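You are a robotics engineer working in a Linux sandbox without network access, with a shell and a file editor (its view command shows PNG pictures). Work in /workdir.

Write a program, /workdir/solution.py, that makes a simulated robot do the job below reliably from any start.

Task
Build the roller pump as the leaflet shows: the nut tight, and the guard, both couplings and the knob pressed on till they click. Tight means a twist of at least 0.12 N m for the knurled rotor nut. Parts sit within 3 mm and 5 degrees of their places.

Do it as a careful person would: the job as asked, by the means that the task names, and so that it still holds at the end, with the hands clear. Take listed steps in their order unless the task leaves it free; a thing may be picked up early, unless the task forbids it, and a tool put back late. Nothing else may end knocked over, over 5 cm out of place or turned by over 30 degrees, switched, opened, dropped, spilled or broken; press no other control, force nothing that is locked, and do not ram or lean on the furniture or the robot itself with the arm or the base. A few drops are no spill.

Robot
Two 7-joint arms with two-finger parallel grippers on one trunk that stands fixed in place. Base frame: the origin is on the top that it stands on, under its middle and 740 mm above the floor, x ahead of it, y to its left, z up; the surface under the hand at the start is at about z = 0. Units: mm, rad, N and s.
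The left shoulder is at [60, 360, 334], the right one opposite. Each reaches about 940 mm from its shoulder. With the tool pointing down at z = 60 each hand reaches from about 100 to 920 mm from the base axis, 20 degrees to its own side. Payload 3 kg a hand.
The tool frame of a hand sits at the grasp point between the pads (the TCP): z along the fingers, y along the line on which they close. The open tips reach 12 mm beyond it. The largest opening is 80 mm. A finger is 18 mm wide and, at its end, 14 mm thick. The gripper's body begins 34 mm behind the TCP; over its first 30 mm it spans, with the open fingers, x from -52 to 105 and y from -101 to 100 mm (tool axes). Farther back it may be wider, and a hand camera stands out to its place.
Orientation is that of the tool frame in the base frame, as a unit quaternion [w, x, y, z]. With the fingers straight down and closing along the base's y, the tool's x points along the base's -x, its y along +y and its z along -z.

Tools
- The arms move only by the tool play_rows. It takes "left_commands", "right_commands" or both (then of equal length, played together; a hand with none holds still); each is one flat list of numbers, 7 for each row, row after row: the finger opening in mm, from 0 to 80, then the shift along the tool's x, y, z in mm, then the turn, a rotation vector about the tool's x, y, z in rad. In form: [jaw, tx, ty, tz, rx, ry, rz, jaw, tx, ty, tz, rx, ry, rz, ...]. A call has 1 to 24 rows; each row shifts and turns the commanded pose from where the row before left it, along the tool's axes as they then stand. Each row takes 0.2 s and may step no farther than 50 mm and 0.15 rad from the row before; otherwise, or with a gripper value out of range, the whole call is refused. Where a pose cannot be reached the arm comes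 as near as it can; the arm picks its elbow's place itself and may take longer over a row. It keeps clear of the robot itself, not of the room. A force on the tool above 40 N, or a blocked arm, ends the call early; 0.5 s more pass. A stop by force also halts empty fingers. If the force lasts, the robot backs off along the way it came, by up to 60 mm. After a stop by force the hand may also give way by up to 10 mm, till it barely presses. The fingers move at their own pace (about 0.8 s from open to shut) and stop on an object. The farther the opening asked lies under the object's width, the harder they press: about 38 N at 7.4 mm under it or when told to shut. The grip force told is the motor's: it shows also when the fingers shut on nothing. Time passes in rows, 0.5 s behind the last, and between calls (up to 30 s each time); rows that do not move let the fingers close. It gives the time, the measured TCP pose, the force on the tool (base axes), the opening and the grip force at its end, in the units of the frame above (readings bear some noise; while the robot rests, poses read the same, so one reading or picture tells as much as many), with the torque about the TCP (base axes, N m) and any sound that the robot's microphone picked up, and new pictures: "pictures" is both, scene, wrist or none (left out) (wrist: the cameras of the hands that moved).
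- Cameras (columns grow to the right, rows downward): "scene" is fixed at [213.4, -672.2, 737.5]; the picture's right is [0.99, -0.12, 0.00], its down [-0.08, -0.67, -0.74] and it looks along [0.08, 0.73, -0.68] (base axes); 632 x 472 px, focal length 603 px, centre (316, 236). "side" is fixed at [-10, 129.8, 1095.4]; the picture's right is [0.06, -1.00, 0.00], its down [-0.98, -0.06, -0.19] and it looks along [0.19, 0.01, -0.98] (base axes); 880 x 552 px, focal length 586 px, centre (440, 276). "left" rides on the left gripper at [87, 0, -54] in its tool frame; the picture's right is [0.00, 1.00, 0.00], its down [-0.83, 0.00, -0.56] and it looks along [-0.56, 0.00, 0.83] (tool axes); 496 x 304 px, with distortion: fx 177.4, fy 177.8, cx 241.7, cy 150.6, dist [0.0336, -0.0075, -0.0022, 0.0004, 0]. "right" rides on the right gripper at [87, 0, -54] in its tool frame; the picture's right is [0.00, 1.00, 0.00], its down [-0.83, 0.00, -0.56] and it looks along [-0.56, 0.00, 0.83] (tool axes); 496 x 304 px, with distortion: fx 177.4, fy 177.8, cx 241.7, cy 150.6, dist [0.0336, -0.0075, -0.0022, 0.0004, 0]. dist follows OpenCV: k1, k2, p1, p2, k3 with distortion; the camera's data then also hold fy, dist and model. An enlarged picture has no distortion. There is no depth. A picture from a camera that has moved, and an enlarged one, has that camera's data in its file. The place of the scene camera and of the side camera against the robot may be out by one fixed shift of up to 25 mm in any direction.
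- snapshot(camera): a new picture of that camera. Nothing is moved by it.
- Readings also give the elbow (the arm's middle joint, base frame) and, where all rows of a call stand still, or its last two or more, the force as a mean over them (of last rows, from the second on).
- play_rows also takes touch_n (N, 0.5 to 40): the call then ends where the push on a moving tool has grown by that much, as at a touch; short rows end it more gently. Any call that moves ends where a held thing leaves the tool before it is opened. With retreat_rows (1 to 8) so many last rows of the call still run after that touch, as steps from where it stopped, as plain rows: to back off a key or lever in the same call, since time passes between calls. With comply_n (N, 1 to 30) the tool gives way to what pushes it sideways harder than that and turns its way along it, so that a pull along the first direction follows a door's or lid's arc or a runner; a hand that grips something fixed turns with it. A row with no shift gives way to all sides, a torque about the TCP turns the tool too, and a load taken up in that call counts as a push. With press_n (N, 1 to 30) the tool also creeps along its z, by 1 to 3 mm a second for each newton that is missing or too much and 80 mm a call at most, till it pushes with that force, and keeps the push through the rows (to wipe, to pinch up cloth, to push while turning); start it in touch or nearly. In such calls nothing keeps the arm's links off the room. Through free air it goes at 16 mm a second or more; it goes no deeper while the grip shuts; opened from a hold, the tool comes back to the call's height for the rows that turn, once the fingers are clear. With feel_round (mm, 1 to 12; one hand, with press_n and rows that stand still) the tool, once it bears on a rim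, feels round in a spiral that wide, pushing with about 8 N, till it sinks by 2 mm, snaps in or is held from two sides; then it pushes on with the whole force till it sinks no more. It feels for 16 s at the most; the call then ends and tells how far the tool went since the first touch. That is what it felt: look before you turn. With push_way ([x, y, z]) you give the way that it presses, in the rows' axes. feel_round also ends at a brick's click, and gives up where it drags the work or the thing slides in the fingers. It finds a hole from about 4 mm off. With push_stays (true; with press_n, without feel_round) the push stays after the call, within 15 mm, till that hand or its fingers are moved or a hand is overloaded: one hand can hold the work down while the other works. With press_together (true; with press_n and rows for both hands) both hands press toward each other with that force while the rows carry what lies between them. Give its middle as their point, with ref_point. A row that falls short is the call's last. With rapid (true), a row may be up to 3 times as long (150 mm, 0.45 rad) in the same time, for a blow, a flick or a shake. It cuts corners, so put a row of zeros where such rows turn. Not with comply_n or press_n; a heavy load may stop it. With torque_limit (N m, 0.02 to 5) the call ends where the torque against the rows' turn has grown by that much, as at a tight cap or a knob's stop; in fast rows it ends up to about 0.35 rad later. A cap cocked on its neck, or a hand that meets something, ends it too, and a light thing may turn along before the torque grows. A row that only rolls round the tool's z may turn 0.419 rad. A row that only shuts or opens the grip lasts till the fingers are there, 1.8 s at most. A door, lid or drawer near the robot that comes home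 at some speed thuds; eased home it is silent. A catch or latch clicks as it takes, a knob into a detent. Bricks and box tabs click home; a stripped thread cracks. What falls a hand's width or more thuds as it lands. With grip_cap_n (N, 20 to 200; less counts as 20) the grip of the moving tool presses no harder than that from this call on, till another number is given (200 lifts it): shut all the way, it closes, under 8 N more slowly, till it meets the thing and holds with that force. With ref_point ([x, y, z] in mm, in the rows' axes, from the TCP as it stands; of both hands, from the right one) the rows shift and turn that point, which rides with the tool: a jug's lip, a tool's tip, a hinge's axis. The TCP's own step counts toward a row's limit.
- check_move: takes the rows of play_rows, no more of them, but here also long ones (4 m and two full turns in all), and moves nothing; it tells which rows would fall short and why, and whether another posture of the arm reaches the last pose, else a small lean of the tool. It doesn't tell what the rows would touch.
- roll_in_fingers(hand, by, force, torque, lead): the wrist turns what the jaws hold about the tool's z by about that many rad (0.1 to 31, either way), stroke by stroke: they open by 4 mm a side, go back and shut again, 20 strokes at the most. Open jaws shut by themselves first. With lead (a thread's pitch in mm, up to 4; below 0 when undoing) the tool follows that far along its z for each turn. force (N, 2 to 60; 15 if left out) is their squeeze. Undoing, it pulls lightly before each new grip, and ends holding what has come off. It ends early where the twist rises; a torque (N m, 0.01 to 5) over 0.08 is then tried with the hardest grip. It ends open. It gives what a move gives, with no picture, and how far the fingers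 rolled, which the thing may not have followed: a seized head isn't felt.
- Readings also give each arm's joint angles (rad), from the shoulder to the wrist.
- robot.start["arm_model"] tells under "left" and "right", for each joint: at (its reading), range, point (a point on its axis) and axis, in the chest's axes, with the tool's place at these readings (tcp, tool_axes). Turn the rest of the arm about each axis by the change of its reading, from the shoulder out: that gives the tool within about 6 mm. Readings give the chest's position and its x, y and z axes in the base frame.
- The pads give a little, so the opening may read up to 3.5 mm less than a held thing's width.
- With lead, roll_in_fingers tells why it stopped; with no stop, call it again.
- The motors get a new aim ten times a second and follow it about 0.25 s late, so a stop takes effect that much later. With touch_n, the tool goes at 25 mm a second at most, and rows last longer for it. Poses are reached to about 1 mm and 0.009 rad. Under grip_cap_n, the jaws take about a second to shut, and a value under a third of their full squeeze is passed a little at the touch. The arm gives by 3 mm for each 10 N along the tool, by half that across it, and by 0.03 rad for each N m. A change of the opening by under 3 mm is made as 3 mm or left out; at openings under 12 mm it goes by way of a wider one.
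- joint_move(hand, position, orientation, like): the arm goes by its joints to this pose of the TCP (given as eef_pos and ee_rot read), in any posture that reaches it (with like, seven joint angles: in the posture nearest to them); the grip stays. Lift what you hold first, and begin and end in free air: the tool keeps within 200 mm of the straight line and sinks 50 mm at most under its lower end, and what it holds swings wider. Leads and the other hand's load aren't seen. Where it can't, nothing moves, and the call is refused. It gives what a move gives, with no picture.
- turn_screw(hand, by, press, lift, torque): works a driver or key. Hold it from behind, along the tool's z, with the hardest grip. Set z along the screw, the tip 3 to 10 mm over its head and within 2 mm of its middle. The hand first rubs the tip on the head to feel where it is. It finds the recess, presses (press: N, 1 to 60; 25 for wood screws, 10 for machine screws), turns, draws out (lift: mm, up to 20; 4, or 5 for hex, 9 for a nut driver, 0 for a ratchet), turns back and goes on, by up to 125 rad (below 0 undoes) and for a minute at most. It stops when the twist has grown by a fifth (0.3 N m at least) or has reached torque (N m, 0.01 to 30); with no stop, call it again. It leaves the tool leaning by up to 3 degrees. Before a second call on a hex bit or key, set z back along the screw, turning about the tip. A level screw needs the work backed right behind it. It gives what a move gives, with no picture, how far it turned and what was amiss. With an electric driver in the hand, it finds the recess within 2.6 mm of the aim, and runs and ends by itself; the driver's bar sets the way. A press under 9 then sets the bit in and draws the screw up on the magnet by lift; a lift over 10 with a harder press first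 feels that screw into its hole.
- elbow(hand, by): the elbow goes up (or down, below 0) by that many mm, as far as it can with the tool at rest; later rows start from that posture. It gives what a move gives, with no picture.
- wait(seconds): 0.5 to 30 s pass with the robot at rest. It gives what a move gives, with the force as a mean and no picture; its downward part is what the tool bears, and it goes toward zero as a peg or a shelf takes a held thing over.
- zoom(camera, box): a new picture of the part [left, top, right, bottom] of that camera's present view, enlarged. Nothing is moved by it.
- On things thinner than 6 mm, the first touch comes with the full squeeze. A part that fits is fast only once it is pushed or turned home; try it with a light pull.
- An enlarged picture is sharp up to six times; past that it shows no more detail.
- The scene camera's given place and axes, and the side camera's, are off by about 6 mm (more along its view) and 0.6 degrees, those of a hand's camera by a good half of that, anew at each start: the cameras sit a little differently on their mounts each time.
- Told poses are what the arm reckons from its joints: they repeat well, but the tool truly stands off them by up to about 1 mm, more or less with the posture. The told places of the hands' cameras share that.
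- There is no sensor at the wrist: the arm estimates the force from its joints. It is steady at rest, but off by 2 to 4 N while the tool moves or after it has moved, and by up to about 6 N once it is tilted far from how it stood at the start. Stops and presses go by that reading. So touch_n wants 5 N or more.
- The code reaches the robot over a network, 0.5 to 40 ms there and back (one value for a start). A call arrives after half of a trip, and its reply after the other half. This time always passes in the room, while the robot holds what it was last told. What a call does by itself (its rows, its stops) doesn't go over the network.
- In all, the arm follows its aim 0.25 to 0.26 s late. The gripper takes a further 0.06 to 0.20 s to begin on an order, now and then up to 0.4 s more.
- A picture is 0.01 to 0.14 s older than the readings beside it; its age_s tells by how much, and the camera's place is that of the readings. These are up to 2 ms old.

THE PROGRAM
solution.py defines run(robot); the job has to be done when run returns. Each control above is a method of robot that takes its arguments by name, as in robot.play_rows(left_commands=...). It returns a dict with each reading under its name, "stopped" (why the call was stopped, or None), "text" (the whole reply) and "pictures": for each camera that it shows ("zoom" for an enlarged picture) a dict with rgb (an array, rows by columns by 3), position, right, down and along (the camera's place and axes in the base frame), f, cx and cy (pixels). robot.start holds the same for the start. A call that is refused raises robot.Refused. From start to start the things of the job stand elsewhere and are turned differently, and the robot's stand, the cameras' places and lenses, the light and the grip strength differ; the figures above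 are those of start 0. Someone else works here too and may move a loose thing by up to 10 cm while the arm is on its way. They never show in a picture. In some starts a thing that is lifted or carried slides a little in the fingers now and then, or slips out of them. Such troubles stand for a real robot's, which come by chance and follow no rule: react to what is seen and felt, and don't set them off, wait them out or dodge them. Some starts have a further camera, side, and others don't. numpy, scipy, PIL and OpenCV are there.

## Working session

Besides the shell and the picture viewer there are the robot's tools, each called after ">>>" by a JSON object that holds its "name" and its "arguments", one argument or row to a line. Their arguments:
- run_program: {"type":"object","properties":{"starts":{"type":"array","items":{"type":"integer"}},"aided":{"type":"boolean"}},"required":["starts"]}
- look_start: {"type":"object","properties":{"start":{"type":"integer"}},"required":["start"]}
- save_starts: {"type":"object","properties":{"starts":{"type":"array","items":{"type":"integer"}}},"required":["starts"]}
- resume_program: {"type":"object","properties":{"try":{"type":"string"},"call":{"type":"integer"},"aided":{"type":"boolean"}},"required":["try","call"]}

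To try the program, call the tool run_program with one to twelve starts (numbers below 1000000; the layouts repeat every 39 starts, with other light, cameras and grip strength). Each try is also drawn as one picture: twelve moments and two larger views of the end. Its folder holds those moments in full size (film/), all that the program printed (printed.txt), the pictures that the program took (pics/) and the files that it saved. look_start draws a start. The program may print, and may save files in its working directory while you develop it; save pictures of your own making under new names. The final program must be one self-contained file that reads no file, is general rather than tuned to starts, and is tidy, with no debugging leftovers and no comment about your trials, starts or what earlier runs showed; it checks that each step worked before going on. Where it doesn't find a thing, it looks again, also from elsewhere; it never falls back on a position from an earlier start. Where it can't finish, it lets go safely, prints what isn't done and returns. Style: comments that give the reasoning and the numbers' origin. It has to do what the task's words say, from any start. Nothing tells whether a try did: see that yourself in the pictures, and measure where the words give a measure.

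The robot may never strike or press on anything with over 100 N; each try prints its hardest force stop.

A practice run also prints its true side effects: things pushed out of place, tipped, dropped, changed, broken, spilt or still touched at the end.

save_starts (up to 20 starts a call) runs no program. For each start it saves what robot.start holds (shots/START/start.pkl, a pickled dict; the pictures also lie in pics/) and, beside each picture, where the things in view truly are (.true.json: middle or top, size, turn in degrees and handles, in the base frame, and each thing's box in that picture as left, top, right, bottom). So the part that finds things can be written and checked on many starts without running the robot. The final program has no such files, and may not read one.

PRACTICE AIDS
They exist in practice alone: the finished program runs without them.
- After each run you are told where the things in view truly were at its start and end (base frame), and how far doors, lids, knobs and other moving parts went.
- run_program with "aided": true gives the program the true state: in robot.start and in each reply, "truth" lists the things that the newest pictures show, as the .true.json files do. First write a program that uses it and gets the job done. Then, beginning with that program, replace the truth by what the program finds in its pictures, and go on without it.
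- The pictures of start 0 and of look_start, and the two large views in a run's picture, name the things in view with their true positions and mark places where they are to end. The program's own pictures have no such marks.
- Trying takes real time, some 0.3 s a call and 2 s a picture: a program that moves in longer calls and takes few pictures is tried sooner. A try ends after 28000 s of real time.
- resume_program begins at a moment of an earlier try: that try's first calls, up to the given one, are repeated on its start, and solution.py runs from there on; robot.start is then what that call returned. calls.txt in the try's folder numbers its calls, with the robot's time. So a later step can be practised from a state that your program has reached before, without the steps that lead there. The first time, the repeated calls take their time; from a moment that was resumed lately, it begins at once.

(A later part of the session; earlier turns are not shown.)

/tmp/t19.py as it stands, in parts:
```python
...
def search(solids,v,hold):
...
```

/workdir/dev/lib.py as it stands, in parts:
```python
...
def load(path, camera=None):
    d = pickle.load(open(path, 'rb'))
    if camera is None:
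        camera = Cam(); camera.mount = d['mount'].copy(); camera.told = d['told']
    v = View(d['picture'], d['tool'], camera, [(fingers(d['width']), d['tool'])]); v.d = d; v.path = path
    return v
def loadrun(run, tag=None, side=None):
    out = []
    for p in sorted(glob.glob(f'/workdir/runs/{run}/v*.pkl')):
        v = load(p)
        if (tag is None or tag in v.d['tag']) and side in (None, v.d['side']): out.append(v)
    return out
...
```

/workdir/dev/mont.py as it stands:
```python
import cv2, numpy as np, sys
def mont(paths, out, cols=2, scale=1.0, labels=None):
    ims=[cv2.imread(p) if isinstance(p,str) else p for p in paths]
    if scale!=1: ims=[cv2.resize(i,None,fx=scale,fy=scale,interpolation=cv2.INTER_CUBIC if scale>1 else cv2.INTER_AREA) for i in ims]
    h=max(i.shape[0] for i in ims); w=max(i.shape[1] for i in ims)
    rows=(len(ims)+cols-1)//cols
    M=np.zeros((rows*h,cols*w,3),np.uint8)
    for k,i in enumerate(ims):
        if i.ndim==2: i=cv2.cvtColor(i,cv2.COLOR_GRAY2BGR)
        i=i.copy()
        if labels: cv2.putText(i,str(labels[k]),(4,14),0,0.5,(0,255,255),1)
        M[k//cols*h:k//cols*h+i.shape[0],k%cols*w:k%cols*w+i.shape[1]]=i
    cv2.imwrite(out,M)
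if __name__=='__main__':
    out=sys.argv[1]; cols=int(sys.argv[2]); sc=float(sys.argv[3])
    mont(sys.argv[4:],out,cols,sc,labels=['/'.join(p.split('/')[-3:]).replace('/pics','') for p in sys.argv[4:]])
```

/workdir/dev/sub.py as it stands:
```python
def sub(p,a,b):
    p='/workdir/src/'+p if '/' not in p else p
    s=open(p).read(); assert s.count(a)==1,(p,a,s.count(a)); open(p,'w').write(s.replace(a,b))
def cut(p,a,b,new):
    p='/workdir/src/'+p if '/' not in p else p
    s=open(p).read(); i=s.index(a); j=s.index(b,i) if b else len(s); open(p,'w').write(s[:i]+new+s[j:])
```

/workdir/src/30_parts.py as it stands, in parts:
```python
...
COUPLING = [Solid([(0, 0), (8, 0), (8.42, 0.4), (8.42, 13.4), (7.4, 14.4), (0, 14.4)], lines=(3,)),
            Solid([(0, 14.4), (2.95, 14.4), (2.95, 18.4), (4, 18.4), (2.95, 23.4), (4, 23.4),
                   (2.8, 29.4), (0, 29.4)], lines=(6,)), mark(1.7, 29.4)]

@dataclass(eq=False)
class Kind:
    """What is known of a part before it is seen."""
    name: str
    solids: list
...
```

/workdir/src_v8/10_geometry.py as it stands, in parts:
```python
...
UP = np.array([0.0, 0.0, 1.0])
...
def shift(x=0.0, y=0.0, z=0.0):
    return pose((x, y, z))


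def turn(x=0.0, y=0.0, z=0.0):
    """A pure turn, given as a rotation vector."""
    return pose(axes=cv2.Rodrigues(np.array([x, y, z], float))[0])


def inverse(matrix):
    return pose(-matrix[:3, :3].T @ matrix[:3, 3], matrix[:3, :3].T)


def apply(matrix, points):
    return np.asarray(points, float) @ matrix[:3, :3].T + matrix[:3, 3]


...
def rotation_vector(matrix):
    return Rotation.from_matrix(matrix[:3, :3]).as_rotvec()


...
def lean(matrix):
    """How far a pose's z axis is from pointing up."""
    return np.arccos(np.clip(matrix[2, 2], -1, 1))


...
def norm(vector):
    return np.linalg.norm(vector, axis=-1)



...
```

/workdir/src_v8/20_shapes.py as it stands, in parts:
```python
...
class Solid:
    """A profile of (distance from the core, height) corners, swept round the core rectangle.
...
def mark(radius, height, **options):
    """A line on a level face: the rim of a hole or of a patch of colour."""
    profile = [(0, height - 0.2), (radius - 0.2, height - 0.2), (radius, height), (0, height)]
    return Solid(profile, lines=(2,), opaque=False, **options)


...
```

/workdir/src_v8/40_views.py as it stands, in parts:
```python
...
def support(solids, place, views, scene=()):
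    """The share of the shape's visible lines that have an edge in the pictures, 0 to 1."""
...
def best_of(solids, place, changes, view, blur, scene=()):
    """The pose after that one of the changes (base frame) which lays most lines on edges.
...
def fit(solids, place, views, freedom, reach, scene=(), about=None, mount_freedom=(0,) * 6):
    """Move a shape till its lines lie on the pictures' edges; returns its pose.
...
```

```bash
cd /workdir && export OMP_NUM_THREADS=1 && cat /tmp/t19.py; cat dev/lib.py; diff <(grep -A3 '^COUPLING' src_v8/30_parts.py) <(grep -A3 '^COUPLING' src/30_parts.py); grep -h -i "coupling" shots/0/pics/*side.true.json | head -5; python3 - <<'E'
import json,glob
f=glob.glob('/workdir/shots/0/pics/*side*.true.json')[0]
d=json.load(open(f))
for t in (d if isinstance(d,list) else d.get('things',d)):
    if 'coupling' in str(t): print(t)
E
```

```text
exec(open('/workdir/dev/lib.py').read())
NEW=[Solid([(0,0),(8,0),(8.45,0.45),(8.45,9.2),(8.45,13.4),(7.4,14.4),(0,14.4)],lines=(3,4,5)),
     Solid([(0,14.4),(2.95,14.4),(2.95,18.4),(4,18.4),(2.95,23.4),(4,23.4),(2.8,29.4),(0,29.4)],lines=(3,5,6)), mark(1.7,29.4)]
def search(solids,v,hold):
    pads=v.tool@shift(z=3); P=v.tool@hold
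    ray=apply(inverse(v.tool),apply(P,(0,0,14))-0)-v.camera.mount[:3,3]; ray[1]=0; ray/=norm(ray); across=v.tool[:3,:3]@np.cross((0,1,0),ray)
    mid=shift(*apply(P,(0,0,14)))@pose(axes=v.tool[:3,:3])
    res=[]
    for sw0 in (-0.24,-0.12,0,0.12,0.24):
        P0=mid@turn(y=sw0)@inverse(mid)@P
        jumps=[shift(*across*d)@mid@turn(y=sw)@inverse(mid) for d in np.arange(-5,5,0.25) for sw in np.arange(-0.06,0.061,0.02)]
        Q=best_of(solids,P0,jumps,v,0.3); Q=fit(solids,Q,[v],(1.5,0.5,1.5,0.01,0.04,0.01),0.8,about=mid)
        res.append((support(solids,Q,[v]),Q))
    s,Q=max(res,key=lambda r:r[0]); d=apply(Q,(0,0,14))-apply(P,(0,0,14)); r=v.tool[:3,:3]@ray
    return s,Q,d@across,d@r,d@v.tool[:3,1],np.degrees(rotation_vector(inverse(v.tool)@Q@inverse(P)@v.tool))[1],np.degrees(np.arccos(abs(r@P[:3,2])))
if __name__=='__main__':
  ims=[]
  for run in sorted(glob.glob('runs/04[78]_*')):
    last=-5
    for v in loadrun(run[5:],'let coupling'):
        if not v.d['tag'].startswith('gate'): continue
        n=int(v.path[-7:-4]); first=n!=last+1; last=n
        if not first: continue
        hold=v.d['hold']@shift(z=-0.4); s,Q,a,r,y,sw,th=search(NEW,v,hold)
        print(run[9:],n,v.d['tag'][5:8],v.d['side'][0],'tilt %.2f th%3.0f'%(np.arcsin(v.tool[2,0]),th),'old %.2f new0 %.2f best %.2f'%(support(COUPLING,v.tool@v.d['hold'],[v]),support(NEW,v.tool@hold,[v]),s),'across %.1f ray %.1f y %.1f swing %.1f'%(a,r,y,sw),'w',v.d['width'])
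        u=v.project(apply(Q,(0,0,14))); im=draw(v,NEW,Q); im=cv2.getRectSubPix(im,(180,240),tuple(map(float,u))); cv2.putText(im,f'{run[14:]} {n}',(3,14),0,0.5,(255,255,255)); ims.append(im)
  ims+=[ims[0]*0]*(-len(ims)%8); cv2.imwrite('/tmp/show.png',np.vstack([np.hstack(ims[k:k+8]) for k in range(0,len(ims),8)]))
"""Loads the program's own code for offline use, plus helpers."""
import sys, glob, pickle, json, os, time, subprocess
import numpy as np, cv2
np.set_printoptions(precision=2, suppress=True, linewidth=200)
sys.path.insert(0, '/workdir/dev')
from mont import mont
_src = ''
import re
for _f in sorted(glob.glob('/workdir/src/*.py')):
    _t = ''
    for _l in open(_f):
        if '#DEV' in _l:
            _c, _r = _l.split('#DEV', 1)
            _l = re.match(r' *', _c).group() + (_r.strip() or 'pass') + '\n'
        _t += _l
    exec(compile(_t, _f, 'exec'))
class Cam: pass
def load(path, camera=None):
    d = pickle.load(open(path, 'rb'))
    if camera is None:
        camera = Cam(); camera.mount = d['mount'].copy(); camera.told = d['told']
    v = View(d['picture'], d['tool'], camera, [(fingers(d['width']), d['tool'])]); v.d = d; v.path = path
    return v
def loadrun(run, tag=None, side=None):
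    out = []
    for p in sorted(glob.glob(f'/workdir/runs/{run}/v*.pkl')):
        v = load(p)
        if (tag is None or tag in v.d['tag']) and side in (None, v.d['side']): out.append(v)
    return out
def truth(start):
    things = {}
    for p in glob.glob(f'/workdir/shots/{start % 39}/pics/*.true.json'):
        for th in json.load(open(p))['things']: things[(th['name'], tuple(th['centre']))] = th
    return list(things.values())
def bgr(v): return v.rgb[:, :, ::-1].copy()
def draw(v, solids, place, im=None, scene=(), colour=(0, 255, 0), scale=1):
    if im is None:
        im = bgr(v)
        if scale != 1: im = cv2.resize(im, None, fx=scale, fy=scale, interpolation=cv2.INTER_CUBIC)
    P, _ = v.edges(solids, place, scene)
    for u in (v.project(P) + 0.5) * scale - 0.5: cv2.circle(im, tuple(np.round(u * 16).astype(int)), 10, colour, -1, cv2.LINE_AA, 4)
    return im
1,3c1,3
< COUPLING = [post(8.45, 0, 13, lines=(1, 2)),
<             Solid([(0, 13), (2.9, 13), (2.9, 18), (4, 18), (2.9, 23), (4, 23), (2.8, 29), (0, 29)],
<                   lines=(3, 5, 6))]
---
> COUPLING = [Solid([(0, 0), (8, 0), (8.42, 0.4), (8.42, 13.4), (7.4, 14.4), (0, 14.4)], lines=(3,)),
>             Solid([(0, 14.4), (2.95, 14.4), (2.95, 18.4), (4, 18.4), (2.95, 23.4), (4, 23.4),
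>                    (2.8, 29.4), (0, 29.4)], lines=(6,)), mark(1.7, 29.4)]
{"time_s": 0.0, "things": [{"name": "pump rotor", "centre": [331.0, 211.0, 16.0], "size": [48.0, 48.0, 32.0], "yaw": 114.0, "tilt": 0, "foot_top_z": [0.0, 33.0], "box": [400, 183, 430, 214]}, {"name": "nylon roller", "centre": [493.0, 401.0, 9.0], "size": [20.0, 20.0, 18.0], "yaw": 140.0, "tilt": 0, "foot_top_z": [0.0, 18.0], "box": [319, 109, 331, 123]}, {"name": "nylon roller", "centre": [240.0, 258.0, 9.0], "size": [20.0, 20.0, 18.0], "yaw": 47.0, "tilt": 0, "foot_top_z": [0.0, 18.0], "box": [382, 237, 393, 249]}, {"name": "nylon roller", "centre": [91.0, 52.0, 9.0], "size": [20.0, 20.0, 18.0], "yaw": -134.0, "tilt": 0, "foot_top_z": [0.0, 18.0], "box": [485, 321, 497, 332]}, {"name": "nylon roller", "centre": [289.0, 275.0, 9.0], "size": [20.0, 20.0, 18.0], "yaw": 88.0, "tilt": 0, "foot_top_z": [0.0, 18.0], "box": [375, 212, 386, 224]}, {"name": "rotor plate", "centre": [193.0, 341.0, 4.0], "size": [48.0, 48.0, 8.0], "yaw": -87.0, "tilt": 0, "foot_top_z": [0.0, 8.0], "box": [329, 252, 355, 274]}, {"name": "hose cassette", "centre": [357.0, 73.0, 25.0], "size": [122.0, 96.0, 49.0], "yaw": -58.0, "tilt": 0, "foot_top_z": [0.0, 49.0], "box": [455, 159, 521, 218]}, {"name": "knurled rotor nut", "centre": [438.0, 219.0, 7.0], "size": [24.0, 24.0, 14.0], "yaw": -84.0, "tilt": 0, "foot_top_z": [0.0, 14.0], "box": [408, 140, 421, 154]}, {"name": "rotor guard", "centre": [249.0, -219.0, 12.0], "size": [96.0, 96.0, 24.0], "yaw": 166.0, "tilt": 0, "foot_top_z": [0.0, 24.0], "box": [611, 229, 661, 278]}, {"name": "inlet coupling", "centre": [140.0, 176.0, 9.0], "size": [17.0, 17.0, 29.0], "yaw": 157.0, "tilt": 90, "foot_top_z": [0.0, 17.0], "box": [422, 288, 434, 304]}, {"name": "outlet coupling", "centre":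 [304.0, -74.0, 9.0], "size": [17.0, 17.0, 29.0], "yaw": -158.0, "tilt": 90, "foot_top_z": [0.0, 17.0], "box": [554, 212, 565, 228]}, {"name": "speed knob", "centre": [382.0, -204.0, 9.0], "size": [26.0, 26.0, 17.0], "yaw": 48.0, "tilt": 0, "foot_top_z": [0.0, 17.0], "box": [620, 178, 636, 194]}, {"name": "pump leaflet", "centre": [573.0, 34.0, 133.0], "size": [420.0, 193.0, 265.0], "yaw": -89.0, "tilt": 0, "foot_top_z": [0.0, 265.0], "box": [399, 0, 623, 138]}, {"name": "thumb nut", "centre": [310.0, 555.0, 9.0], "size": [24.0, 24.0, 18.0], "yaw": 90.0, "tilt": 0, "foot_top_z": [0.0, 18.0], "box": [232, 193, 244, 206]}, {"name": "reading knob", "centre": [385.0, 640.0, 9.0], "size": [19.0, 19.0, 17.0], "yaw": 90.0, "tilt": 0, "foot_top_z": [0.0, 17.0]}, {"name": "thumb nut", "centre": [310.0, 620.0, 9.0], "size": [24.0, 24.0, 18.0], "yaw": 90.0, "tilt": 0, "foot_top_z": [0.0, 18.0]}]}
{'name': 'inlet coupling', 'centre': [140.0, 176.0, 9.0], 'size': [17.0, 17.0, 29.0], 'yaw': 157.0, 'tilt': 90, 'foot_top_z': [0.0, 17.0], 'box': [422, 288, 434, 304]}
{'name': 'outlet coupling', 'centre': [304.0, -74.0, 9.0], 'size': [17.0, 17.0, 29.0], 'yaw': -158.0, 'tilt': 90, 'foot_top_z': [0.0, 17.0], 'box': [554, 212, 565, 228]}
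```

```bash
cd /workdir && export OMP_NUM_THREADS=1 && cat > /tmp/t23.py <<'E'
exec(open('/workdir/dev/lib.py').read())
def model(L=29,r=8.5,b=14,bev=1,n=(18,23)):
    return [Solid([(0,0),(r-.45,0),(r,0.45),(r,b-bev),(r-bev,b),(0,b)],lines=(3,)),
     Solid([(0,b),(2.95,b),(2.95,n[0]),(4,n[0]),(2.95,n[1]),(4,n[1]),(2.8,L),(0,L)],lines=(6,)),mark(1.7,L)]
pairs=[]
for run in sorted(glob.glob('runs/04[78]_*')):
    vs=[v for v in loadrun(run[5:],'let coupling') if v.d['tag'].startswith('pick')]
    for a,b in zip(vs,vs[1:]):
        if int(b.path[-7:-4])==int(a.path[-7:-4])+1 and norm(a.eye-b.eye)<120 and lean(b.d['place'])>1: pairs.append((a,b))
print(len(pairs))
for kw in (dict(),dict(L=28.8),dict(L=28.8,n=(17.8,22.8)),dict(b=13.7,bev=0.7),dict(n=(18.4,23.4)),dict(n=(17.6,22.6)),dict(r=8.45),dict(L=28.6,b=13.8,n=(17.8,22.8))):
    m=model(**kw); res=[]
    for a,b in pairs:
        P=b.d['place']; mid=shift(*apply(P,(0,0,14)))
        P=fit(m,P,[a,b],(1,1,1,0,0,.03),1.0,about=mid); mid=shift(*apply(P,(0,0,14)))
        Q=fit(m,P,[b],(2,2,2,0,0,.03),0.5,about=mid); ray=mid[:3,3]-b.eye; ray/=norm(ray)
        res.append((abs(ray@P[:3,2]),(Q[:3,3]-P[:3,3])@ray,apply(P,(0,0,14))[2],support(m,P,[a,b])))
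    res=np.array(res); side=res[:,0]<0.45
    print(kw,'side',side.sum(),res[side,1].mean().round(2),res[side,1].std().round(2),'end',res[~side,1].mean().round(2),res[~side,1].std().round(2),'z',res[:,2].mean().round(2),res[:,2].std().round(2),'s',res[:,3].mean().round(3))
E
time python3 /tmp/t23.py
```

```text
35
{} side 14 0.08 0.31 end -0.21 0.5 z 8.64 0.37 s 0.772
{'L': 28.8} side 14 -0.02 0.35 end -0.38 0.48 z 8.66 0.38 s 0.752
{'L': 28.8, 'n': (17.8, 22.8)} side 14 -0.24 0.38 end -0.34 0.44 z 8.66 0.37 s 0.753
{'b': 13.7, 'bev': 0.7} side 14 0.09 0.31 end -0.2 0.49 z 8.63 0.36 s 0.741
{'n': (18.4, 23.4)} side 14 0.11 0.33 end -0.17 0.45 z 8.62 0.35 s 0.713
{'n': (17.6, 22.6)} side 14 0.07 0.31 end -0.2 0.42 z 8.6 0.33 s 0.733
{'r': 8.45} side 14 0.06 0.31 end -0.41 0.47 z 8.68 0.37 s 0.758
{'L': 28.6, 'b': 13.8, 'n': (17.8, 22.8)} side 14 -0.88 0.55 end -0.52 0.47 z 8.72 0.4 s 0.73
real	0m28.997s
user	0m28.748s
sys	0m0.696s
```

```bash
cd /workdir && export OMP_NUM_THREADS=1 && cat > /tmp/e1.py <<'E'
exec(open('dev/sub.py').read())
cut('src/30_parts.py','COUPLING = [','\n\n@dataclass(eq=False)\nclass Kind','''COUPLING = [Solid([(0, 0), (8.05, 0), (8.5, 0.45), (8.5, 13), (7.5, 14), (0, 14)], lines=(3,)),
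            Solid([(0, 14), (2.95, 14), (2.95, 18), (4, 18), (2.95, 23), (4, 23), (2.8, 29), (0, 29)],
                  lines=(6,)), mark(1.7, 29)]
''')
E
cat dev/sub.py; python3 /tmp/e1.py; sed -n 36,48p src/30_parts.py
cat > /tmp/t24.py <<'E'
exec(open('/tmp/t19.py').read().split("if __name__")[0])
def refit2(solids, place, view, freedom, jumps, scene, about=None):
    starts = [place, *(best_of(solids, place, some, view, 0.4, scene) for some in jumps)]
    places = [fit(solids, start, [view], freedom, 1.0, scene, about) for start in starts]
    scores = [support(solids, each, [view], scene) for each in places]
    best = np.argmax(scores - 0.05*np.arange(len(scores)))
    return places[best], scores[best], best
def measure(kind,v,hold,lying):
    pads=v.tool@shift(z=3); P=v.tool@hold
    up2=np.cross(v.tool[:3,1],UP); up2*=np.sign(up2@-v.tool[:3,2]) if abs(v.tool[2,0])>0.1 else 1
    if not lying: up2=UP
    drops=np.arange(-3,12,0.4)
    jumps=[[shift(*-drop*up) for drop in drops] for up in (UP,up2)]
    jumps.append([shift(z=-drop)@pads@turn(y=swing)@inverse(pads) for drop in drops for swing in np.arange(-0.3,0.31,0.02)])
    return refit2(kind.solids,P,v,(0.5,0.3,0.5,0.005,0.01,0.005),jumps,[],pads),up2
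def err(Q,T,v):
    d=apply(Q,(0,0,0))-apply(T,(0,0,0)); return norm(d[:2]),d[2],np.degrees(rotation_vector(inverse(v.tool)@Q@inverse(T)@v.tool))[1]
rng=np.random.default_rng(0)
for run in sorted(glob.glob('runs/04[78]_*')):
    last=-5
    for v in loadrun(run[5:],'let coupling'):
        if not v.d['tag'].startswith('gate'): continue
        n=int(v.path[-7:-4]); first=n!=last+1; last=n
        if not first: continue
        hold=v.d['hold']; s,T,*_,th=search(COUPLING,v,hold); lying=abs(v.tool[2,0])>0.1
        (Q,sc,b),up2=measure(inlet,v,hold,lying); out=['%.1f %4.1f %4.1f s%.2f b%d'%(*err(Q,T,v),sc,b)]
        pads=v.tool@shift(z=3)
        for d in (shift(z=-4),shift(*-2*up2*lying),shift(*1.5*up2*lying),pads@turn(y=0.15)@inverse(pads)):
            (Q,sc,b),_=measure(inlet,v,inverse(v.tool)@inverse(d)@T,lying); out.append('%.1f %4.1f %4.1f s%.2f b%d'%(*err(Q,T,v),sc,b))
        print(run[14:],n,'th%3.0f %.2f'%(th,s),*out,sep=' | ')
E
time python3 /tmp/t24.py
```

```text
def sub(p,a,b):
    p='/workdir/src/'+p if '/' not in p else p
    s=open(p).read(); assert s.count(a)==1,(p,a,s.count(a)); open(p,'w').write(s.replace(a,b))
def cut(p,a,b,new):
    p='/workdir/src/'+p if '/' not in p else p
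    s=open(p).read(); i=s.index(a); j=s.index(b,i) if b else len(s); open(p,'w').write(s[:i]+new+s[j:])
COUPLING = [Solid([(0, 0), (8.05, 0), (8.5, 0.45), (8.5, 13), (7.5, 14), (0, 14)], lines=(3,)),
            Solid([(0, 14), (2.95, 14), (2.95, 18), (4, 18), (2.95, 23), (4, 23), (2.8, 29), (0, 29)],
                  lines=(6,)), mark(1.7, 29)]


@dataclass(eq=False)
class Kind:
    """What is known of a part before it is seen."""
    name: str
    solids: list
    colour: str
    band: tuple  # inner and outer radius and height of the patch of that colour, seen from above
    period: float  # the turn about its z after which it looks the same; 0 if it is round
55 | 124 | th 83 0.82 | 0.1 -0.0 -1.0 s0.80 b0 | 0.1  0.0 -0.0 s0.82 b1 | 1.9 -0.2 -0.0 s0.77 b0 | 1.5  0.1 -0.0 s0.80 b0 | 0.2  0.0 -0.6 s0.83 b3
55 | 141 | th  9 0.73 | 0.2  0.2  0.5 s0.73 b0 | 0.1 -0.9 -0.1 s0.69 b1 | 0.0  0.0 -0.0 s0.74 b2 | 0.0 -0.0  0.0 s0.73 b2 | 0.2 -0.5  0.3 s0.70 b3
64 | 138 | th 20 0.86 | 0.1 -0.2 -0.0 s0.85 b0 | 0.0  0.2  0.0 s0.86 b1 | 0.0  0.1  0.0 s0.86 b2 | 0.0 -0.0  0.0 s0.86 b2 | 0.1 -0.2 -0.4 s0.84 b3
64 | 167 | th 56 0.58 | 0.2  0.5 -1.6 s0.58 b0 | 0.2 -0.1 -0.1 s0.59 b1 | 0.1 -0.0 -0.1 s0.59 b0 | 0.1 -0.0 -0.1 s0.59 b0 | 0.3  0.1 -1.7 s0.59 b3
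49 | 136 | th 73 0.88 | 0.4  0.1 -1.1 s0.81 b0 | 0.1  0.0  0.0 s0.88 b1 | 2.0 -0.5 -0.0 s0.84 b1 | 1.4  0.3 -0.0 s0.83 b0 | 0.1  0.0  0.6 s0.88 b3
49 | 153 | th 58 0.76 | 0.0  0.0 -0.0 s0.76 b0 | 0.1  0.0 -0.0 s0.76 b1 | 0.0 -0.0  0.0 s0.76 b0 | 0.0 -0.0  0.0 s0.76 b0 | 0.3  0.2 -1.6 s0.75 b3
52 | 78 | th 36 0.76 | 0.2  0.4  1.2 s0.74 b0 | 0.1 -0.2  0.1 s0.75 b1 | 0.0  0.1  0.1 s0.75 b2 | 0.1 -0.0  0.1 s0.76 b2 | 0.3 -0.1  0.6 s0.74 b3
52 | 83 | th 12 0.71 | 0.0  0.1  0.1 s0.70 b0 | 0.1  0.5  0.1 s0.69 b1 | 0.0 -0.1 -0.0 s0.71 b2 | 0.0 -0.0 -0.0 s0.71 b2 | 0.2 -0.5  0.2 s0.67 b3
56 | 102 | th 10 0.60 | 0.1 -0.1  0.4 s0.55 b2 | 0.1 -0.9 -0.0 s0.59 b1 | 0.0  0.0  0.0 s0.62 b2 | 0.0  0.0  0.0 s0.62 b2 | 0.1 -1.0 -0.5 s0.56 b3
60 | 102 | th 82 0.83 | 0.1 -0.0  0.1 s0.83 b0 | 0.0  0.0  0.0 s0.83 b1 | 1.9 -0.2 -0.1 s0.72 b0 | 1.4  0.2 -0.0 s0.82 b0 | 0.1  0.0 -0.5 s0.84 b3
60 | 131 | th 10 0.81 | 0.1 -0.2  0.1 s0.82 b0 | 0.2 -1.2 -0.1 s0.76 b1 | 0.0 -0.0  0.0 s0.82 b2 | 0.0  0.0  0.0 s0.81 b2 | 0.2 -0.5  0.2 s0.78 b3
61 | 114 | th 81 0.80 | 0.4 -0.1  0.8 s0.78 b0 | 0.0  0.0  0.0 s0.79 b1 | 1.9 -0.2  0.0 s0.71 b0 | 1.4  0.2 -0.0 s0.79 b0 | 0.1  0.0  0.6 s0.79 b3
61 | 119 | th 20 0.79 | 0.2 -0.7 -0.3 s0.78 b2 | 0.0 -0.1 -0.0 s0.79 b1 | 0.0  0.1  0.0 s0.79 b2 | 0.0 -0.0  0.0 s0.79 b2 | 0.0 -0.3 -0.4 s0.78 b3
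63 | 102 | th 79 0.83 | 0.2 -0.1 -0.0 s0.83 b0 | 0.1  0.0  0.0 s0.84 b1 | 1.9 -0.3 -0.0 s0.74 b0 | 1.4  0.2 -0.0 s0.80 b0 | 0.2  0.0 -0.5 s0.82 b3
63 | 107 | th 12 0.78 | 0.0  0.0  0.0 s0.77 b0 | 0.1 -0.9 -0.1 s0.78 b1 | 0.0  0.0 -0.0 s0.78 b2 | 0.0  0.0 -0.0 s0.78 b2 | 0.1 -0.1  0.3 s0.77 b3
65 | 90 | th 52 0.85 | 0.3 -0.1  1.0 s0.80 b0 | 0.1 -0.1 -0.0 s0.85 b1 | 0.2  0.1  0.0 s0.85 b2 | 0.1  0.0  0.0 s0.85 b2 | 0.1 -0.1 -0.6 s0.81 b3
65 | 95 | th 36 0.80 | 0.1  0.1 -0.0 s0.79 b0 | 0.1 -0.1 -0.0 s0.78 b1 | 0.0  0.1  0.0 s0.79 b2 | 0.0 -0.1 -0.0 s0.80 b2 | 0.0 -0.2 -0.5 s0.79 b3
66 | 78 | th 36 0.80 | 0.1 -0.0  0.1 s0.80 b0 | 0.1 -0.1 -0.0 s0.79 b1 | 0.1  0.1 -0.0 s0.80 b2 | 0.0 -0.0 -0.0 s0.80 b2 | 0.0 -0.2 -0.5 s0.78 b3
66 | 95 | th 35 0.77 | 0.2  0.3 -0.1 s0.76 b0 | 0.0  0.1  0.0 s0.77 b1 | 0.1 -0.1 -0.0 s0.77 b2 | 0.1 -0.1 -0.0 s0.77 b2 | 0.0 -0.2 -0.5 s0.76 b3
67 | 78 | th 51 0.75 | 1.2 -0.2  3.5 s0.72 b0 | 0.0 -0.1 -0.0 s0.75 b1 | 0.2  0.1 -0.0 s0.76 b2 | 1.4  1.0  0.0 s0.78 b1 | 0.4 -0.2  1.7 s0.82 b3
67 | 95 | th 10 0.78 | 0.0 -0.2  0.0 s0.77 b2 | 0.1 -0.5 -0.0 s0.75 b1 | 0.0  0.1 -0.0 s0.78 b2 | 0.0  0.0  0.0 s0.78 b2 | 0.2 -0.1  0.3 s0.73 b3
67 | 108 | th 35 0.78 | 0.1 -0.4 -0.9 s0.77 b0 | 0.0 -0.1 -0.1 s0.77 b1 | 0.1  0.1 -0.1 s0.78 b2 | 0.0 -0.0 -0.1 s0.78 b2 | 0.1 -0.2 -0.6 s0.77 b3
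68 | 90 | th 81 0.81 | 0.2  0.1 -2.4 s0.66 b0 | 0.1  0.0 -0.0 s0.82 b1 | 0.1 -0.0 -0.1 s0.81 b2 | 1.5  0.2 -0.0 s0.80 b0 | 0.2  0.0 -0.6 s0.82 b3
68 | 119 | th 57 0.59 | 0.0 -0.3  1.5 s0.61 b0 | 0.1  0.1  0.1 s0.60 b1 | 0.1  0.0  0.1 s0.60 b0 | 0.1  0.0  0.1 s0.60 b0 | 0.3 -0.2  1.7 s0.61 b3
real	0m26.410s
user	0m26.280s
sys	0m0.758s
```

```bash
cd /workdir && for s in 49 60 63 56; do echo == $s; awk '/^ *guard/,0' runs/048_start$s/log.txt | grep -E "^ *(guard|knob|inlet|outlet)|push|passed|check|heard" | cut -c1-150; done; cat dev/dump.py
```

```text
== 49
== 60
== 63
== 56
import pickle, time, os, sys
np.set_printoptions(precision=2, suppress=True, linewidth=200)
_DUMPS = [0]; TAG = ['']; _T0 = time.time(); STATE = {}
def DUMP(arm, view, picture, **extra):
    _DUMPS[0] += 1
    pickle.dump(dict(picture=picture, tool=view.tool, mount=arm.camera.mount, told=arm.camera.told, side=arm.side, width=arm.width, tag=TAG[0], joints=arm.joints, **STATE, **extra), open(f'v{_DUMPS[0]:03d}.pkl', 'wb'))
    view.number = _DUMPS[0]
def note(*args):
    args = [f'{a:.2f}' if isinstance(a, float) else a for a in args]
    with open('log.txt', 'a') as f: print(f'[{time.time() - _T0:.0f}s v{_DUMPS[0]}]', *args, file=f)
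def SHORT(text):
    return ' | '.join(l.strip() for l in text.split('\n') if l.strip() and not l.startswith(('left_', 'right_', 'chest', 'clock')))[:420]
import re as _re
def SHORT(text):
    text = _re.sub(r"(left|right) joints allow a turn[^\n]*", '', text)
    text = _re.sub(r"stops so far[^\n]*", '', text)
    text = _re.sub(r"; the commanded pose [^\n]*", '', text).replace('the force on the tool changed by as much as was asked', 'touch').replace('stopped in row', 'stop')
    return ' | '.join(l.strip() for l in text.split('\n') if l.strip() and not l.startswith(('left_', 'right_', 'chest', 'clock')))[:300]
class Proxy:
    def __init__(self, robot):
        self._robot, self.calls, self.start, self.Refused = robot, 0, robot.start, robot.Refused
    def __getattr__(self, name):
        def call(**kw):
            self.calls += 1
            reply = getattr(self._robot, name)(**kw)
            text = SHORT(reply['text'])
            if name not in ('zoom', 'check_move', 'snapshot') and text:
                side = kw.get('hand') or ('left' if 'left_commands' in kw else 'right')
                note(f'    #{self.calls}', name, reply.get(side + '_eef_pos'), text)
            if name not in ('zoom', 'check_move', 'snapshot'):
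                side = kw.get('hand') or ('left' if 'left_commands' in kw else 'right')
                rows = np.reshape(kw.get(side + '_commands', [0] * 7), (-1, 7))
                with open('trace.txt', 'a') as f: print(self.calls, name[:4], side[0], len(rows), rows[:, 1:4].sum(0), reply[side + '_eef_pos'], 'F', reply.get(side + '_mean force', reply[side + '_force']), 'w', reply[side + '_gripper_width'], rows[-1, 0].round(1), 'q', np.round(reply[side + '_joint angles'], 2), text[:90], file=f)
            if name == 'check_move' and STATE.get('why') and 'fall short' in text: note('    check', text)
            return reply
        return call
def CHECKPOINT(job, k):
    things = lambda ts: [(t.kind.name, t.place, t.score) for t in ts]
    state = dict(calls=job.robot.calls, k=k, fixed=[p for _, p in job.fixed[1:]], base=[job.base[a] for a in job.arms], loose=things(job.loose), built=things(job.built), bare=job.bare, busy=job.busy and job.busy.side,
                 arms=[dict(mount=a.camera.mount, told=a.camera.told, aim=a.aim, jaw=a.jaw) for a in job.arms], start=job.robot.start and {
                     **{n: v for n, v in job.robot.start.items() if n != 'pictures'}, 'pictures': {s: {**job.robot.start['pictures'][s], 'rgb': np.zeros((304, 496, 0))} for s in ('left', 'right')}})
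    pickle.dump(state, open(f'state{k:02d}.pkl', 'wb'))
def RESTORE(robot, blob):
    import base64
    state = pickle.loads(base64.b64decode(blob)); proxy = Proxy(robot); proxy.start = state['start']; proxy.calls = state['calls']
    job = Job(proxy); kinds = {k.name: k for k in [base, *PARTS]}
    reply = proxy.wait(seconds=0.5)
    job.fixed = [wall(state['fixed'])] + [(LEAFLET, p) for p in state['fixed']]
    job.loose, job.built = ([Thing(kinds[n], p, s) for n, p, s in state[key]] for key in ('loose', 'built'))
    for arm, b, a in zip(job.arms, state['base'], state['arms']):
        job.base[arm] = b; arm.note(reply); arm.camera.mount, arm.camera.told, arm.aim, arm.jaw = a['mount'], a['told'], a['aim'], a['jaw']
    job.errand = job.arms[0], job.arms[0].aim; job.bare = state.get('bare'); job.busy = next((a for a in job.arms if a.side == state.get('busy')), None)
    return job, state['k']
```

```bash
cd /workdir && for s in 49 60 63 56; do echo == $s; awk '/\] guard/,0' runs/048_start$s/log.txt | grep -E "\] (guard|knob|inlet|outlet)|push|passed|check|heard" | cut -c1-130 | sed 's/^\[[0-9]*s v[0-9]*\] *//' ; done
```

```text
== 49
guard
passed 5 [-0.35 -0.78  2.19] [-0.5 -1.4  0.8]
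push 104.10 103.20 [-0.6  -0.14  3.52]
push 104.10 102.20 [-0.73 -2.02  7.05]
#528 play_rows [225.2, 121.0, 102.7] heard: snap
push 102.70 101.20 [-2.6   0.62  9.86]
check [-0.12 -0.34  1.  ] 0.92 True
knob
passed 11.50 [-0.11  0.04  6.53] [-0.3 -0.5 -1.3]
push 68.40 68.94 [-0.38 -0.13 -1.31]
push 67.40 67.94 [ 0.6  -0.18 -1.1 ]
push 66.30 66.94 [ 0.49 -0.4  -1.31]
push 65.30 65.94 [ 0.3  -0.36 -1.16]
push 63.90 64.94 [-0.13 -0.56 -0.99]
push 63.60 63.94 [-0.26  0.52  1.62]
push 63.70 62.94 [-0.1   0.4   2.37]
push 63.40 61.94 [-1.19  0.29  7.45]
#564 play_rows [189.1, 28.3, 62.7] heard: snap
push 62.70 60.94 [-1.1   1.3   6.26]
check [-0.07  0.07 -0.36] 0.83 True
outlet coupling
outlet coupling
passed 8.40 [ 0.01 -0.19  6.72] [-0.7  0.3  3.4]
push 108.60 107.60 [-0.8   0.48  4.8 ]
push 108.20 106.60 [-1.41  1.15  7.16]
push 107.60 105.60 [-1.21  2.26 11.08]
push 107.10 104.60 [-1.33  2.24 11.44]
push 106.10 103.60 [-1.2   2.62 12.02]
push 105.80 102.60 [-1.33  3.2  13.82]
#633 play_rows [247.9, 55.6, 103.2] heard: snap
push 103.20 101.60 [-0.08  2.79  8.38]
check [-0.   -0.15  0.73] 0.64 True
inlet coupling
inlet coupling
passed 8.40 [0.09 0.32 7.21] [ 0.3 -0.7  1.9]
push 108.80 107.90 [ 0.11 -1.25  3.8 ]
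push 108.70 106.90 [-0.4  -2.21  7.11]
push 108.20 105.90 [-0.77 -2.89 10.07]
push 107.70 104.90 [-0.87 -3.27 11.25]
push 106.80 103.90 [-0.49 -2.51 11.74]
push 106.20 102.90 [-1.37 -3.72 14.27]
#700 play_rows [210.3, 60.4, 103.4] heard: snap
push 103.40 101.90 [-0.64 -1.43  9.96]
check [0.31 0.08 2.  ] 0.73 True
== 60
guard
passed 5 [-0.29 -0.58  2.23] [ 0.2 -0.5 -0.6]
push 104.10 103.30 [0.27 0.24 2.16]
push 104.10 102.30 [ 0.23 -0.99  5.02]
push 104.00 101.30 [-0.52  1.78  8.65]
push 104.00 100.30 [ 1.68  0.9  10.55]
push 103.90 99.30 [-1.39  0.99 13.7 ]
push 103.90 98.30 [-2.02  1.89 16.72]
push 103.80 97.30 [-0.06  3.19 19.01]
#433 play_rows [274.3, 72.9, 102.9] heard: snap
push 102.90 96.30 [-3.65  4.3  21.05]
check [-0.32 -0.02  1.03] 0.94 True
knob
passed 11.50 [0.17 0.14 6.45] [ 1.4  0.2 -0.1]
push 67.90 68.45 [ 1.6   0.2  -0.14]
push 67.00 67.45 [ 1.4   0.32 -0.08]
push 66.00 66.45 [1.61 0.18 0.02]
push 64.70 65.45 [ 1.68  0.2  -0.16]
push 63.90 64.45 [ 1.11  0.41 -0.29]
push 63.70 63.45 [0.72 0.89 1.71]
push 63.60 62.45 [0.37 1.62 5.01]
push 63.50 61.45 [-0.39  3.09  8.11]
push 63.50 60.45 [-0.84  4.05 10.91]
push 63.40 59.45 [-1.34  4.95 13.72]
push 63.20 58.45 [-1.75  5.81 16.37]
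#470 play_rows [239.2, -21.4, 62.5] heard: snap
push 62.50 57.45 [-2.21  6.86 17.86]
check [-0.08  0.05 -0.16] 0.85 True
outlet coupling
passed 8.40 [-0.21 -0.4   6.87] [1.5 1.7 2.4]
push 108.30 107.40 [2.87 2.13 3.38]
push 107.70 106.40 [0.87 2.49 5.78]
push 107.30 105.40 [0.11 2.96 8.76]
push 106.60 104.40 [ 1.5   3.82 10.07]
push 106.20 103.40 [ 1.46  2.14 11.65]
push 106.10 102.40 [ 1.37  2.19 12.37]
push 104.80 101.40 [ 0.73  2.79 15.32]
#499 play_rows [296.6, 7.5, 101.9] heard: snap
push 101.90 100.40 [2.25 1.49 9.07]
check [-0.01  0.05 -0.1 ] 0.70 True
inlet coupling
inlet coupling
inlet coupling
passed 8.40 [-0.38 -0.15  7.48] [-0.4  0.6  4.1]
push 107.70 106.80 [-0.43  0.92  5.45]
push 107.30 105.80 [-0.76  1.47  8.  ]
push 106.90 104.80 [-1.07  1.8  11.03]
push 106.10 103.80 [-0.94  2.06 10.39]
push 105.60 102.80 [-0.6   1.89 11.86]
push 105.40 101.80 [ 0.23  0.84 14.44]
#609 play_rows [256.1, 3.6, 102.3] heard: snap
push 102.30 100.80 [ 0.98 -0.37  9.85]
check [-0.09 -0.05  0.45] 0.64 True
== 63
guard
passed 5 [ 0.36 -0.06  1.89] [0.  0.6 0. ]
push 104.00 103.20 [-0.08  1.51  2.85]
push 104.00 102.20 [0.16 4.32 8.57]
push 103.90 101.20 [-0.55  5.92 12.58]
push 103.90 100.20 [-0.98  7.38 16.61]
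#443 play_rows [225.5, -29.4, 102.9] heard: snap
push 102.90 99.20 [-1.76  6.85 17.9 ]
check [ 0.11 -0.19  0.62] 0.94 True
knob
passed 11.50 [ 0.26 -0.14  6.69] [ 0.9  0.7 -0.4]
push 68.70 68.89 [ 0.36 -0.04  0.39]
push 67.80 67.89 [-0.06  0.38  0.59]
push 66.70 66.89 [0.6  1.06 0.51]
push 65.60 65.89 [ 0.69 -0.15  1.81]
push 64.60 64.89 [1.97 0.07 0.94]
push 64.10 63.89 [1.65 0.47 1.66]
push 63.80 62.89 [1.47 0.63 3.05]
push 63.80 61.89 [1.41 1.22 5.62]
push 63.80 60.89 [ 1.22 -0.04  7.83]
push 63.70 59.89 [ 1.02  0.87 10.56]
push 63.60 58.89 [ 0.79  1.97 13.39]
#479 play_rows [189.4, -121.9, 63.2] heard: snap
push 63.20 57.89 [-0.23  4.   14.76]
check [ 0.1  -0.07 -0.22] 0.86 True
outlet coupling
passed 8.40 [-0.65 -0.21  6.62] [-2.5 -0.2  3.5]
push 108.70 107.70 [-2.5  -0.03  3.39]
push 108.20 106.70 [-4.   -0.44  6.92]
push 107.70 105.70 [-5.14 -0.63 10.36]
push 106.80 104.70 [-3.5  -0.57 10.51]
push 106.00 103.70 [-6.05 -1.15 13.96]
push 105.80 102.70 [-4.3  -1.39 14.89]
#514 play_rows [248.1, -93.2, 102.9] heard: snap
push 102.90 101.70 [-2.16 -1.48  9.23]
check [ 0.01 -0.25  0.92] 0.75 True
inlet coupling
passed 8.40 [-0.33  0.31  7.42] [0.3 2.7 3.3]
push 107.50 106.60 [0.25 2.99 4.6 ]
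push 107.20 105.60 [0.15 3.35 6.23]
push 106.70 104.60 [0.   3.67 8.44]
push 106.60 103.60 [-0.04  3.91  9.31]
push 105.50 102.60 [ 1.02  4.02 10.24]
push 105.20 101.60 [ 0.86  2.34 11.73]
push 104.60 100.60 [ 1.45  4.29 15.23]
push 104.50 99.60 [ 1.64  2.53 15.96]
#558 play_rows [203.8, -93.9, 101.0] heard: snap
push 101.00 98.60 [0.31 1.66 8.42]
check [-0.05  0.36  0.24] 0.66 True
== 56
guard
passed 5 [ 0.17 -0.36  2.1 ] [-0.9 -0.2  2.1]
push 104.40 103.50 [-0.84 -0.09  3.59]
push 104.30 102.50 [-1.42  1.09  6.66]
push 104.30 101.50 [-1.88  2.11  9.67]
push 104.20 100.50 [-2.31  2.95 12.46]
push 104.20 99.50 [-2.82  3.85 15.36]
push 104.20 98.50 [-3.51  4.64 18.35]
#396 play_rows [224.5, 21.1, 103.2] heard: snap
push 103.20 97.50 [-0.81  5.41 17.44]
check [ 0.15 -0.34  1.33] 0.71 True
knob
passed 11.50 [ 0.28 -0.24  7.2 ] [ 0.6 -1.4  0.7]
push 70.10 68.54 [-0.05  0.63  6.17]
push 70.00 67.54 [-0.32  1.67  8.89]
push 70.00 66.54 [-0.33  1.68  9.06]
push 70.00 65.54 [-0.68  2.69 11.8 ]
push 69.90 64.54 [-0.97  3.49 14.37]
push 64.30 63.54 [-0.68  1.68  9.42]
push 64.00 62.54 [-0.69  1.77  8.02]
push 64.00 61.54 [-0.99  2.83 10.81]
push 64.00 60.54 [-1.06  2.98 11.33]
push 63.80 59.54 [-1.45  3.82 13.59]
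#431 play_rows [188.2, -72.3, 62.9] heard: snap
push 62.90 58.54 [-2.19  4.27 14.38]
check [-0.04  0.09 -0.26] 0.86 True
outlet coupling
outlet coupling
passed 8.40 [0.18 0.24 7.27] [0.5 0.7 4. ]
push 107.70 106.80 [0.28 1.22 6.69]
push 107.60 105.80 [-0.01  1.87  9.83]
push 107.50 104.80 [-0.3   2.45 12.95]
push 107.30 103.80 [-0.44  2.84 15.54]
push 107.00 102.80 [-0.57  3.14 15.74]
push 105.40 101.80 [-0.97  5.02 14.31]
push 104.30 100.80 [-1.31  4.11 14.84]
push 104.10 99.80 [-2.32  6.14 15.81]
push 103.40 98.80 [-2.25  4.21 18.28]
#517 play_rows [242.1, -48.0, 100.5] heard: snap
push 100.50 97.80 [-2.35  5.44 13.13]
check [-0.07 -0.2  -1.05] 0.33 True
check again 0.32
outlet coupling
```

```bash
cd /workdir && for s in 52 63 66 49; do echo == $s; awk '/\] nut/,/\] cassette/' runs/048_start$s/log.txt | grep -v -E "go |plan|hover|down|flipped" | cut -c1-210 | sed 's/^\[[0-9]*s v[0-9]*\] *//' | head -24; done
```

```text
== 52
nut
gripped 22.40 [-0.05  0.37  0.3   2.72 -1.02  0.13 -0.08]
measure 29.20 held [-0.07 -0.05 -0.04] 0.02 0.54
host [ 1.18 -0.44  0.04] -0.28 -0.32 0.86
measure 19.00 held [-0.02 -0.05 -0.01] 0.02 0.56
host [ 0.17 -0.31  0.07] 0.06 -0.26 0.83
#257 play_rows [277.0, 71.7, 112.6] stop 5 (left hand): touch
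passed 12.10 [ 0.1   0.69 11.51] [-1.7 -0.2  3.2]
#258 play_rows [275.1, 70.4, 102.9] the left tool went since the first touch: [-1.8, -1.1, -9.1] | stop 5 (left hand): the force on the tool passed its limit at 42 N (the readings are from after 
#260 play_rows [275.1, 70.4, 102.7] stop 2 (left hand): touch
pressed [-1.01 -1.38  1.61] [-6.5  9.6 15.6]
#263 roll_in_fingers [274.1, 71.3, 102.9] stopped: the force on the tool passed its limit at 40 N (the readings are from after the stop) | fingers rolled: 0.541 | strokes: 1
rolled [-2.62 -0.93  1.81] 22.80 [0.02, -0.02, 0.07]
#264 roll_in_fingers [275.2, 71.9, 108.7] fingers rolled: 17.279 | strokes: 7
rolled [-1.9   0.59  7.62] 36.70 [0.08, 0.09, 0.0]
#265 roll_in_fingers [275.1, 71.8, 106.9] fingers rolled: 15.708 | strokes: 6
rolled [-1.89  0.35  5.82] 35.40 [0.13, 0.17, -0.07]
#266 roll_in_fingers [275.0, 71.9, 106.9] fingers rolled: 4.102 | strokes: 4 | stopped: the twist at the wrist rose to the torque asked for
rolled [-1.72 -0.09  5.81] 35.70 [-0.03, -0.17, -0.09]
check [-0.26 -0.31 -1.65] 0.54 True
cassette
== 63
nut
swing left 0.00 0.00 2
gripped 22.80 [ 0.95  1.    0.43  1.5   0.13  0.73 -1.77]
nut
swing right 142.61 0.00 4
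hop off [ 0.18 -0.   -0.18  0.   -0.01 -0.    0.01]
swing left 0.00 0.00 2
loose kno421,-295:1.00 nut351,170:1.00 gua341,-201:0.93 cas395,-52:0.89 out262,-353L:0.60 kno233,484L:0.57 nut388,541U:0.56 inl363,-379L:0.54 nut227,586L:0.45 nut8,-64L:0.42 kno227,-153L:0.41
gripped 22.80 [ 0.37  0.88  0.7   1.91 -0.89  0.69  0.05]
measure 30.20 held [ 0.41  0.02 -0.36] 1.24 0.77
host [ 1.26  0.92 -0.08] -2.99 0.09 0.98
measure 19.00 held [0.04 0.   0.03] 0.04 0.70
host [-0.09  0.13  0.04] -0.17 -0.09 0.92
#355 play_rows [226.7, -27.0, 112.3] stop 3 (right hand): touch
passed 12.10 [ 0.21 -0.1  12.32] [ 0.  -2.3  0.7]
#356 play_rows [225.3, -25.8, 98.6] the right tool went since the first touch: [-1.5, 1.0, -13.3]
pressed [-1.43  0.9  -1.38] [0.8 2.1 4.1]
#363 roll_in_fingers [226.0, -26.6, 98.6] stopped: the force on the tool passed its limit at 40 N (the readings are from after the stop) | fingers rolled: 0.716 | strokes: 1
rolled [-0.35  0.44 -1.38] 22.80 [0.28, -0.05, 0.01]
#364 roll_in_fingers [225.4, -27.6, 100.1] stopped: the force on the tool passed its limit at 40 N (the readings are from after the stop) | fingers rolled: 0.192 | strokes: 1
rolled [-1.1  -0.3   0.12] 22.80 [-0.01, -0.06, -0.14]
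#365 roll_in_fingers [225.2, -27.9, 100.6] stopped: the force on the tool passed its limit at 40 N (the readings are from after the stop) | fingers rolled: 0.192 | strokes: 1
rolled [-1.47 -0.55  0.62] 22.80 [0.36, 0.02, 0.15]
#366 roll_in_fingers [224.3, -28.1, 103.2] stopped: the force on the tool passed its limit at 40 N (the readings are from after the stop) | fingers rolled: 0.0 | strokes: 0
== 66
nut
swing right 67.43 0.00 4
gripped 23.10 [-0.46  0.41  0.36  2.64 -0.91  0.18 -0.27]
measure 29.50 held [ 0.02 -0.05  0.01] -0.03 0.65
host [ 1.05 -0.01 -0.02] 0.05 0.22 0.95
measure 18.50 held [ 0.01 -0.02 -0.01] -0.02 0.62
host [-0.05 -0.38  0.11] -0.04 0.19 0.95
#280 play_rows [275.9, 21.4, 111.4] stop 5 (left hand): touch
passed 12.10 [ 0.2  -0.85 10.85] [-2.1  1.3  2.6]
#281 play_rows [275.5, 21.6, 104.6] the left tool went since the first touch: [-0.7, 0.4, -6.5]
#283 play_rows [275.3, 21.6, 104.4] stop 3 (left hand): touch
pressed [-0.57 -1.21  3.85] [-2.3  5.3  8.5]
#286 roll_in_fingers [274.4, 21.6, 102.9] stopped: the force on the tool passed its limit at 42 N (the readings are from after the stop) | fingers rolled: 0.716 | strokes: 1
rolled [-1.25 -1.73  2.35] 23.40 [0.13, 0.0, 0.04]
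#287 roll_in_fingers [275.6, 21.8, 100.3] fingers rolled: 17.104 | strokes: 6
rolled [-0.56 -0.3  -0.24] 36.40 [-0.08, -0.08, 0.11]
#288 roll_in_fingers [275.5, 22.0, 97.9] fingers rolled: 15.708 | strokes: 6
rolled [-0.7  -0.21 -2.64] 37.40 [0.02, 0.04, -0.03]
#289 roll_in_fingers [275.6, 22.1, 97.4] fingers rolled: 4.102 | strokes: 5 | stopped: the twist at the wrist rose to the torque asked for
rolled [-0.62 -0.42 -3.15] 36.70 [0.15, 0.06, 0.01]
check [-0.11 -0.05 -1.51] 0.56 True
cassette
== 49
nut
swing left 0.00 0.00 2
swing right 68.34 128.70 5
gripped 23.10 [ 1.18  1.14 -0.06  1.31 -0.07  0.14 -2.94]
nut
swing right 142.44 0.00 6
swing left 0.00 0.00 2
loose kno181,-45:1.00 nut390,-210:1.00 gua147,-164:1.00 cas403,45:0.89 kno228,197L:0.72 out322,86L:0.64 inl315,-44L:0.64 nut8,64L:0.45 out143,-647L:0.40
swing left 0.00 0.00 2
gripped 22.80 [-0.01  0.37  0.24  2.71 -0.89  0.11 -0.21]
measure 30.70 held [-0.08  0.   -0.09] 0.04 0.69
host [ 0.76 -0.09 -0.18] -0.34 -0.51 0.94
measure 17.50 held [-0.02 -0.01  0.  ] 0.06 0.66
host [ 0.09  0.23 -0.08] 0.06 -0.45 0.96
passed 12.10 [-0.17  0.55  7.7 ] [-1.1 -1.  -0.2]
#452 play_rows [225.3, 121.3, 106.4] stop 2 (right hand): touch
pressed [-0.62  0.32  6.6 ] [-3.4 -1.9  0.1]
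#457 roll_in_fingers [224.4, 122.3, 103.2] fingers rolled: 18.151 | strokes: 7
rolled [-0.79  0.82  3.5 ] 35.70 [0.03, 0.29, 0.17]
#458 roll_in_fingers [225.0, 122.3, 101.5] fingers rolled: 16.406 | strokes: 6
rolled [-0.5   0.69  1.8 ] 35.70 [-0.05, 0.23, 0.09]
#459 roll_in_fingers [225.3, 122.1, 100.7] fingers rolled: 2.374 | strokes: 3 | stopped: the twist at the wrist rose to the torque asked for
rolled [-0.07  0.35  1.  ] 35.70 [0.06, 0.2, 0.1]
check [-0.02  0.07 -0.42] 0.75 True
```

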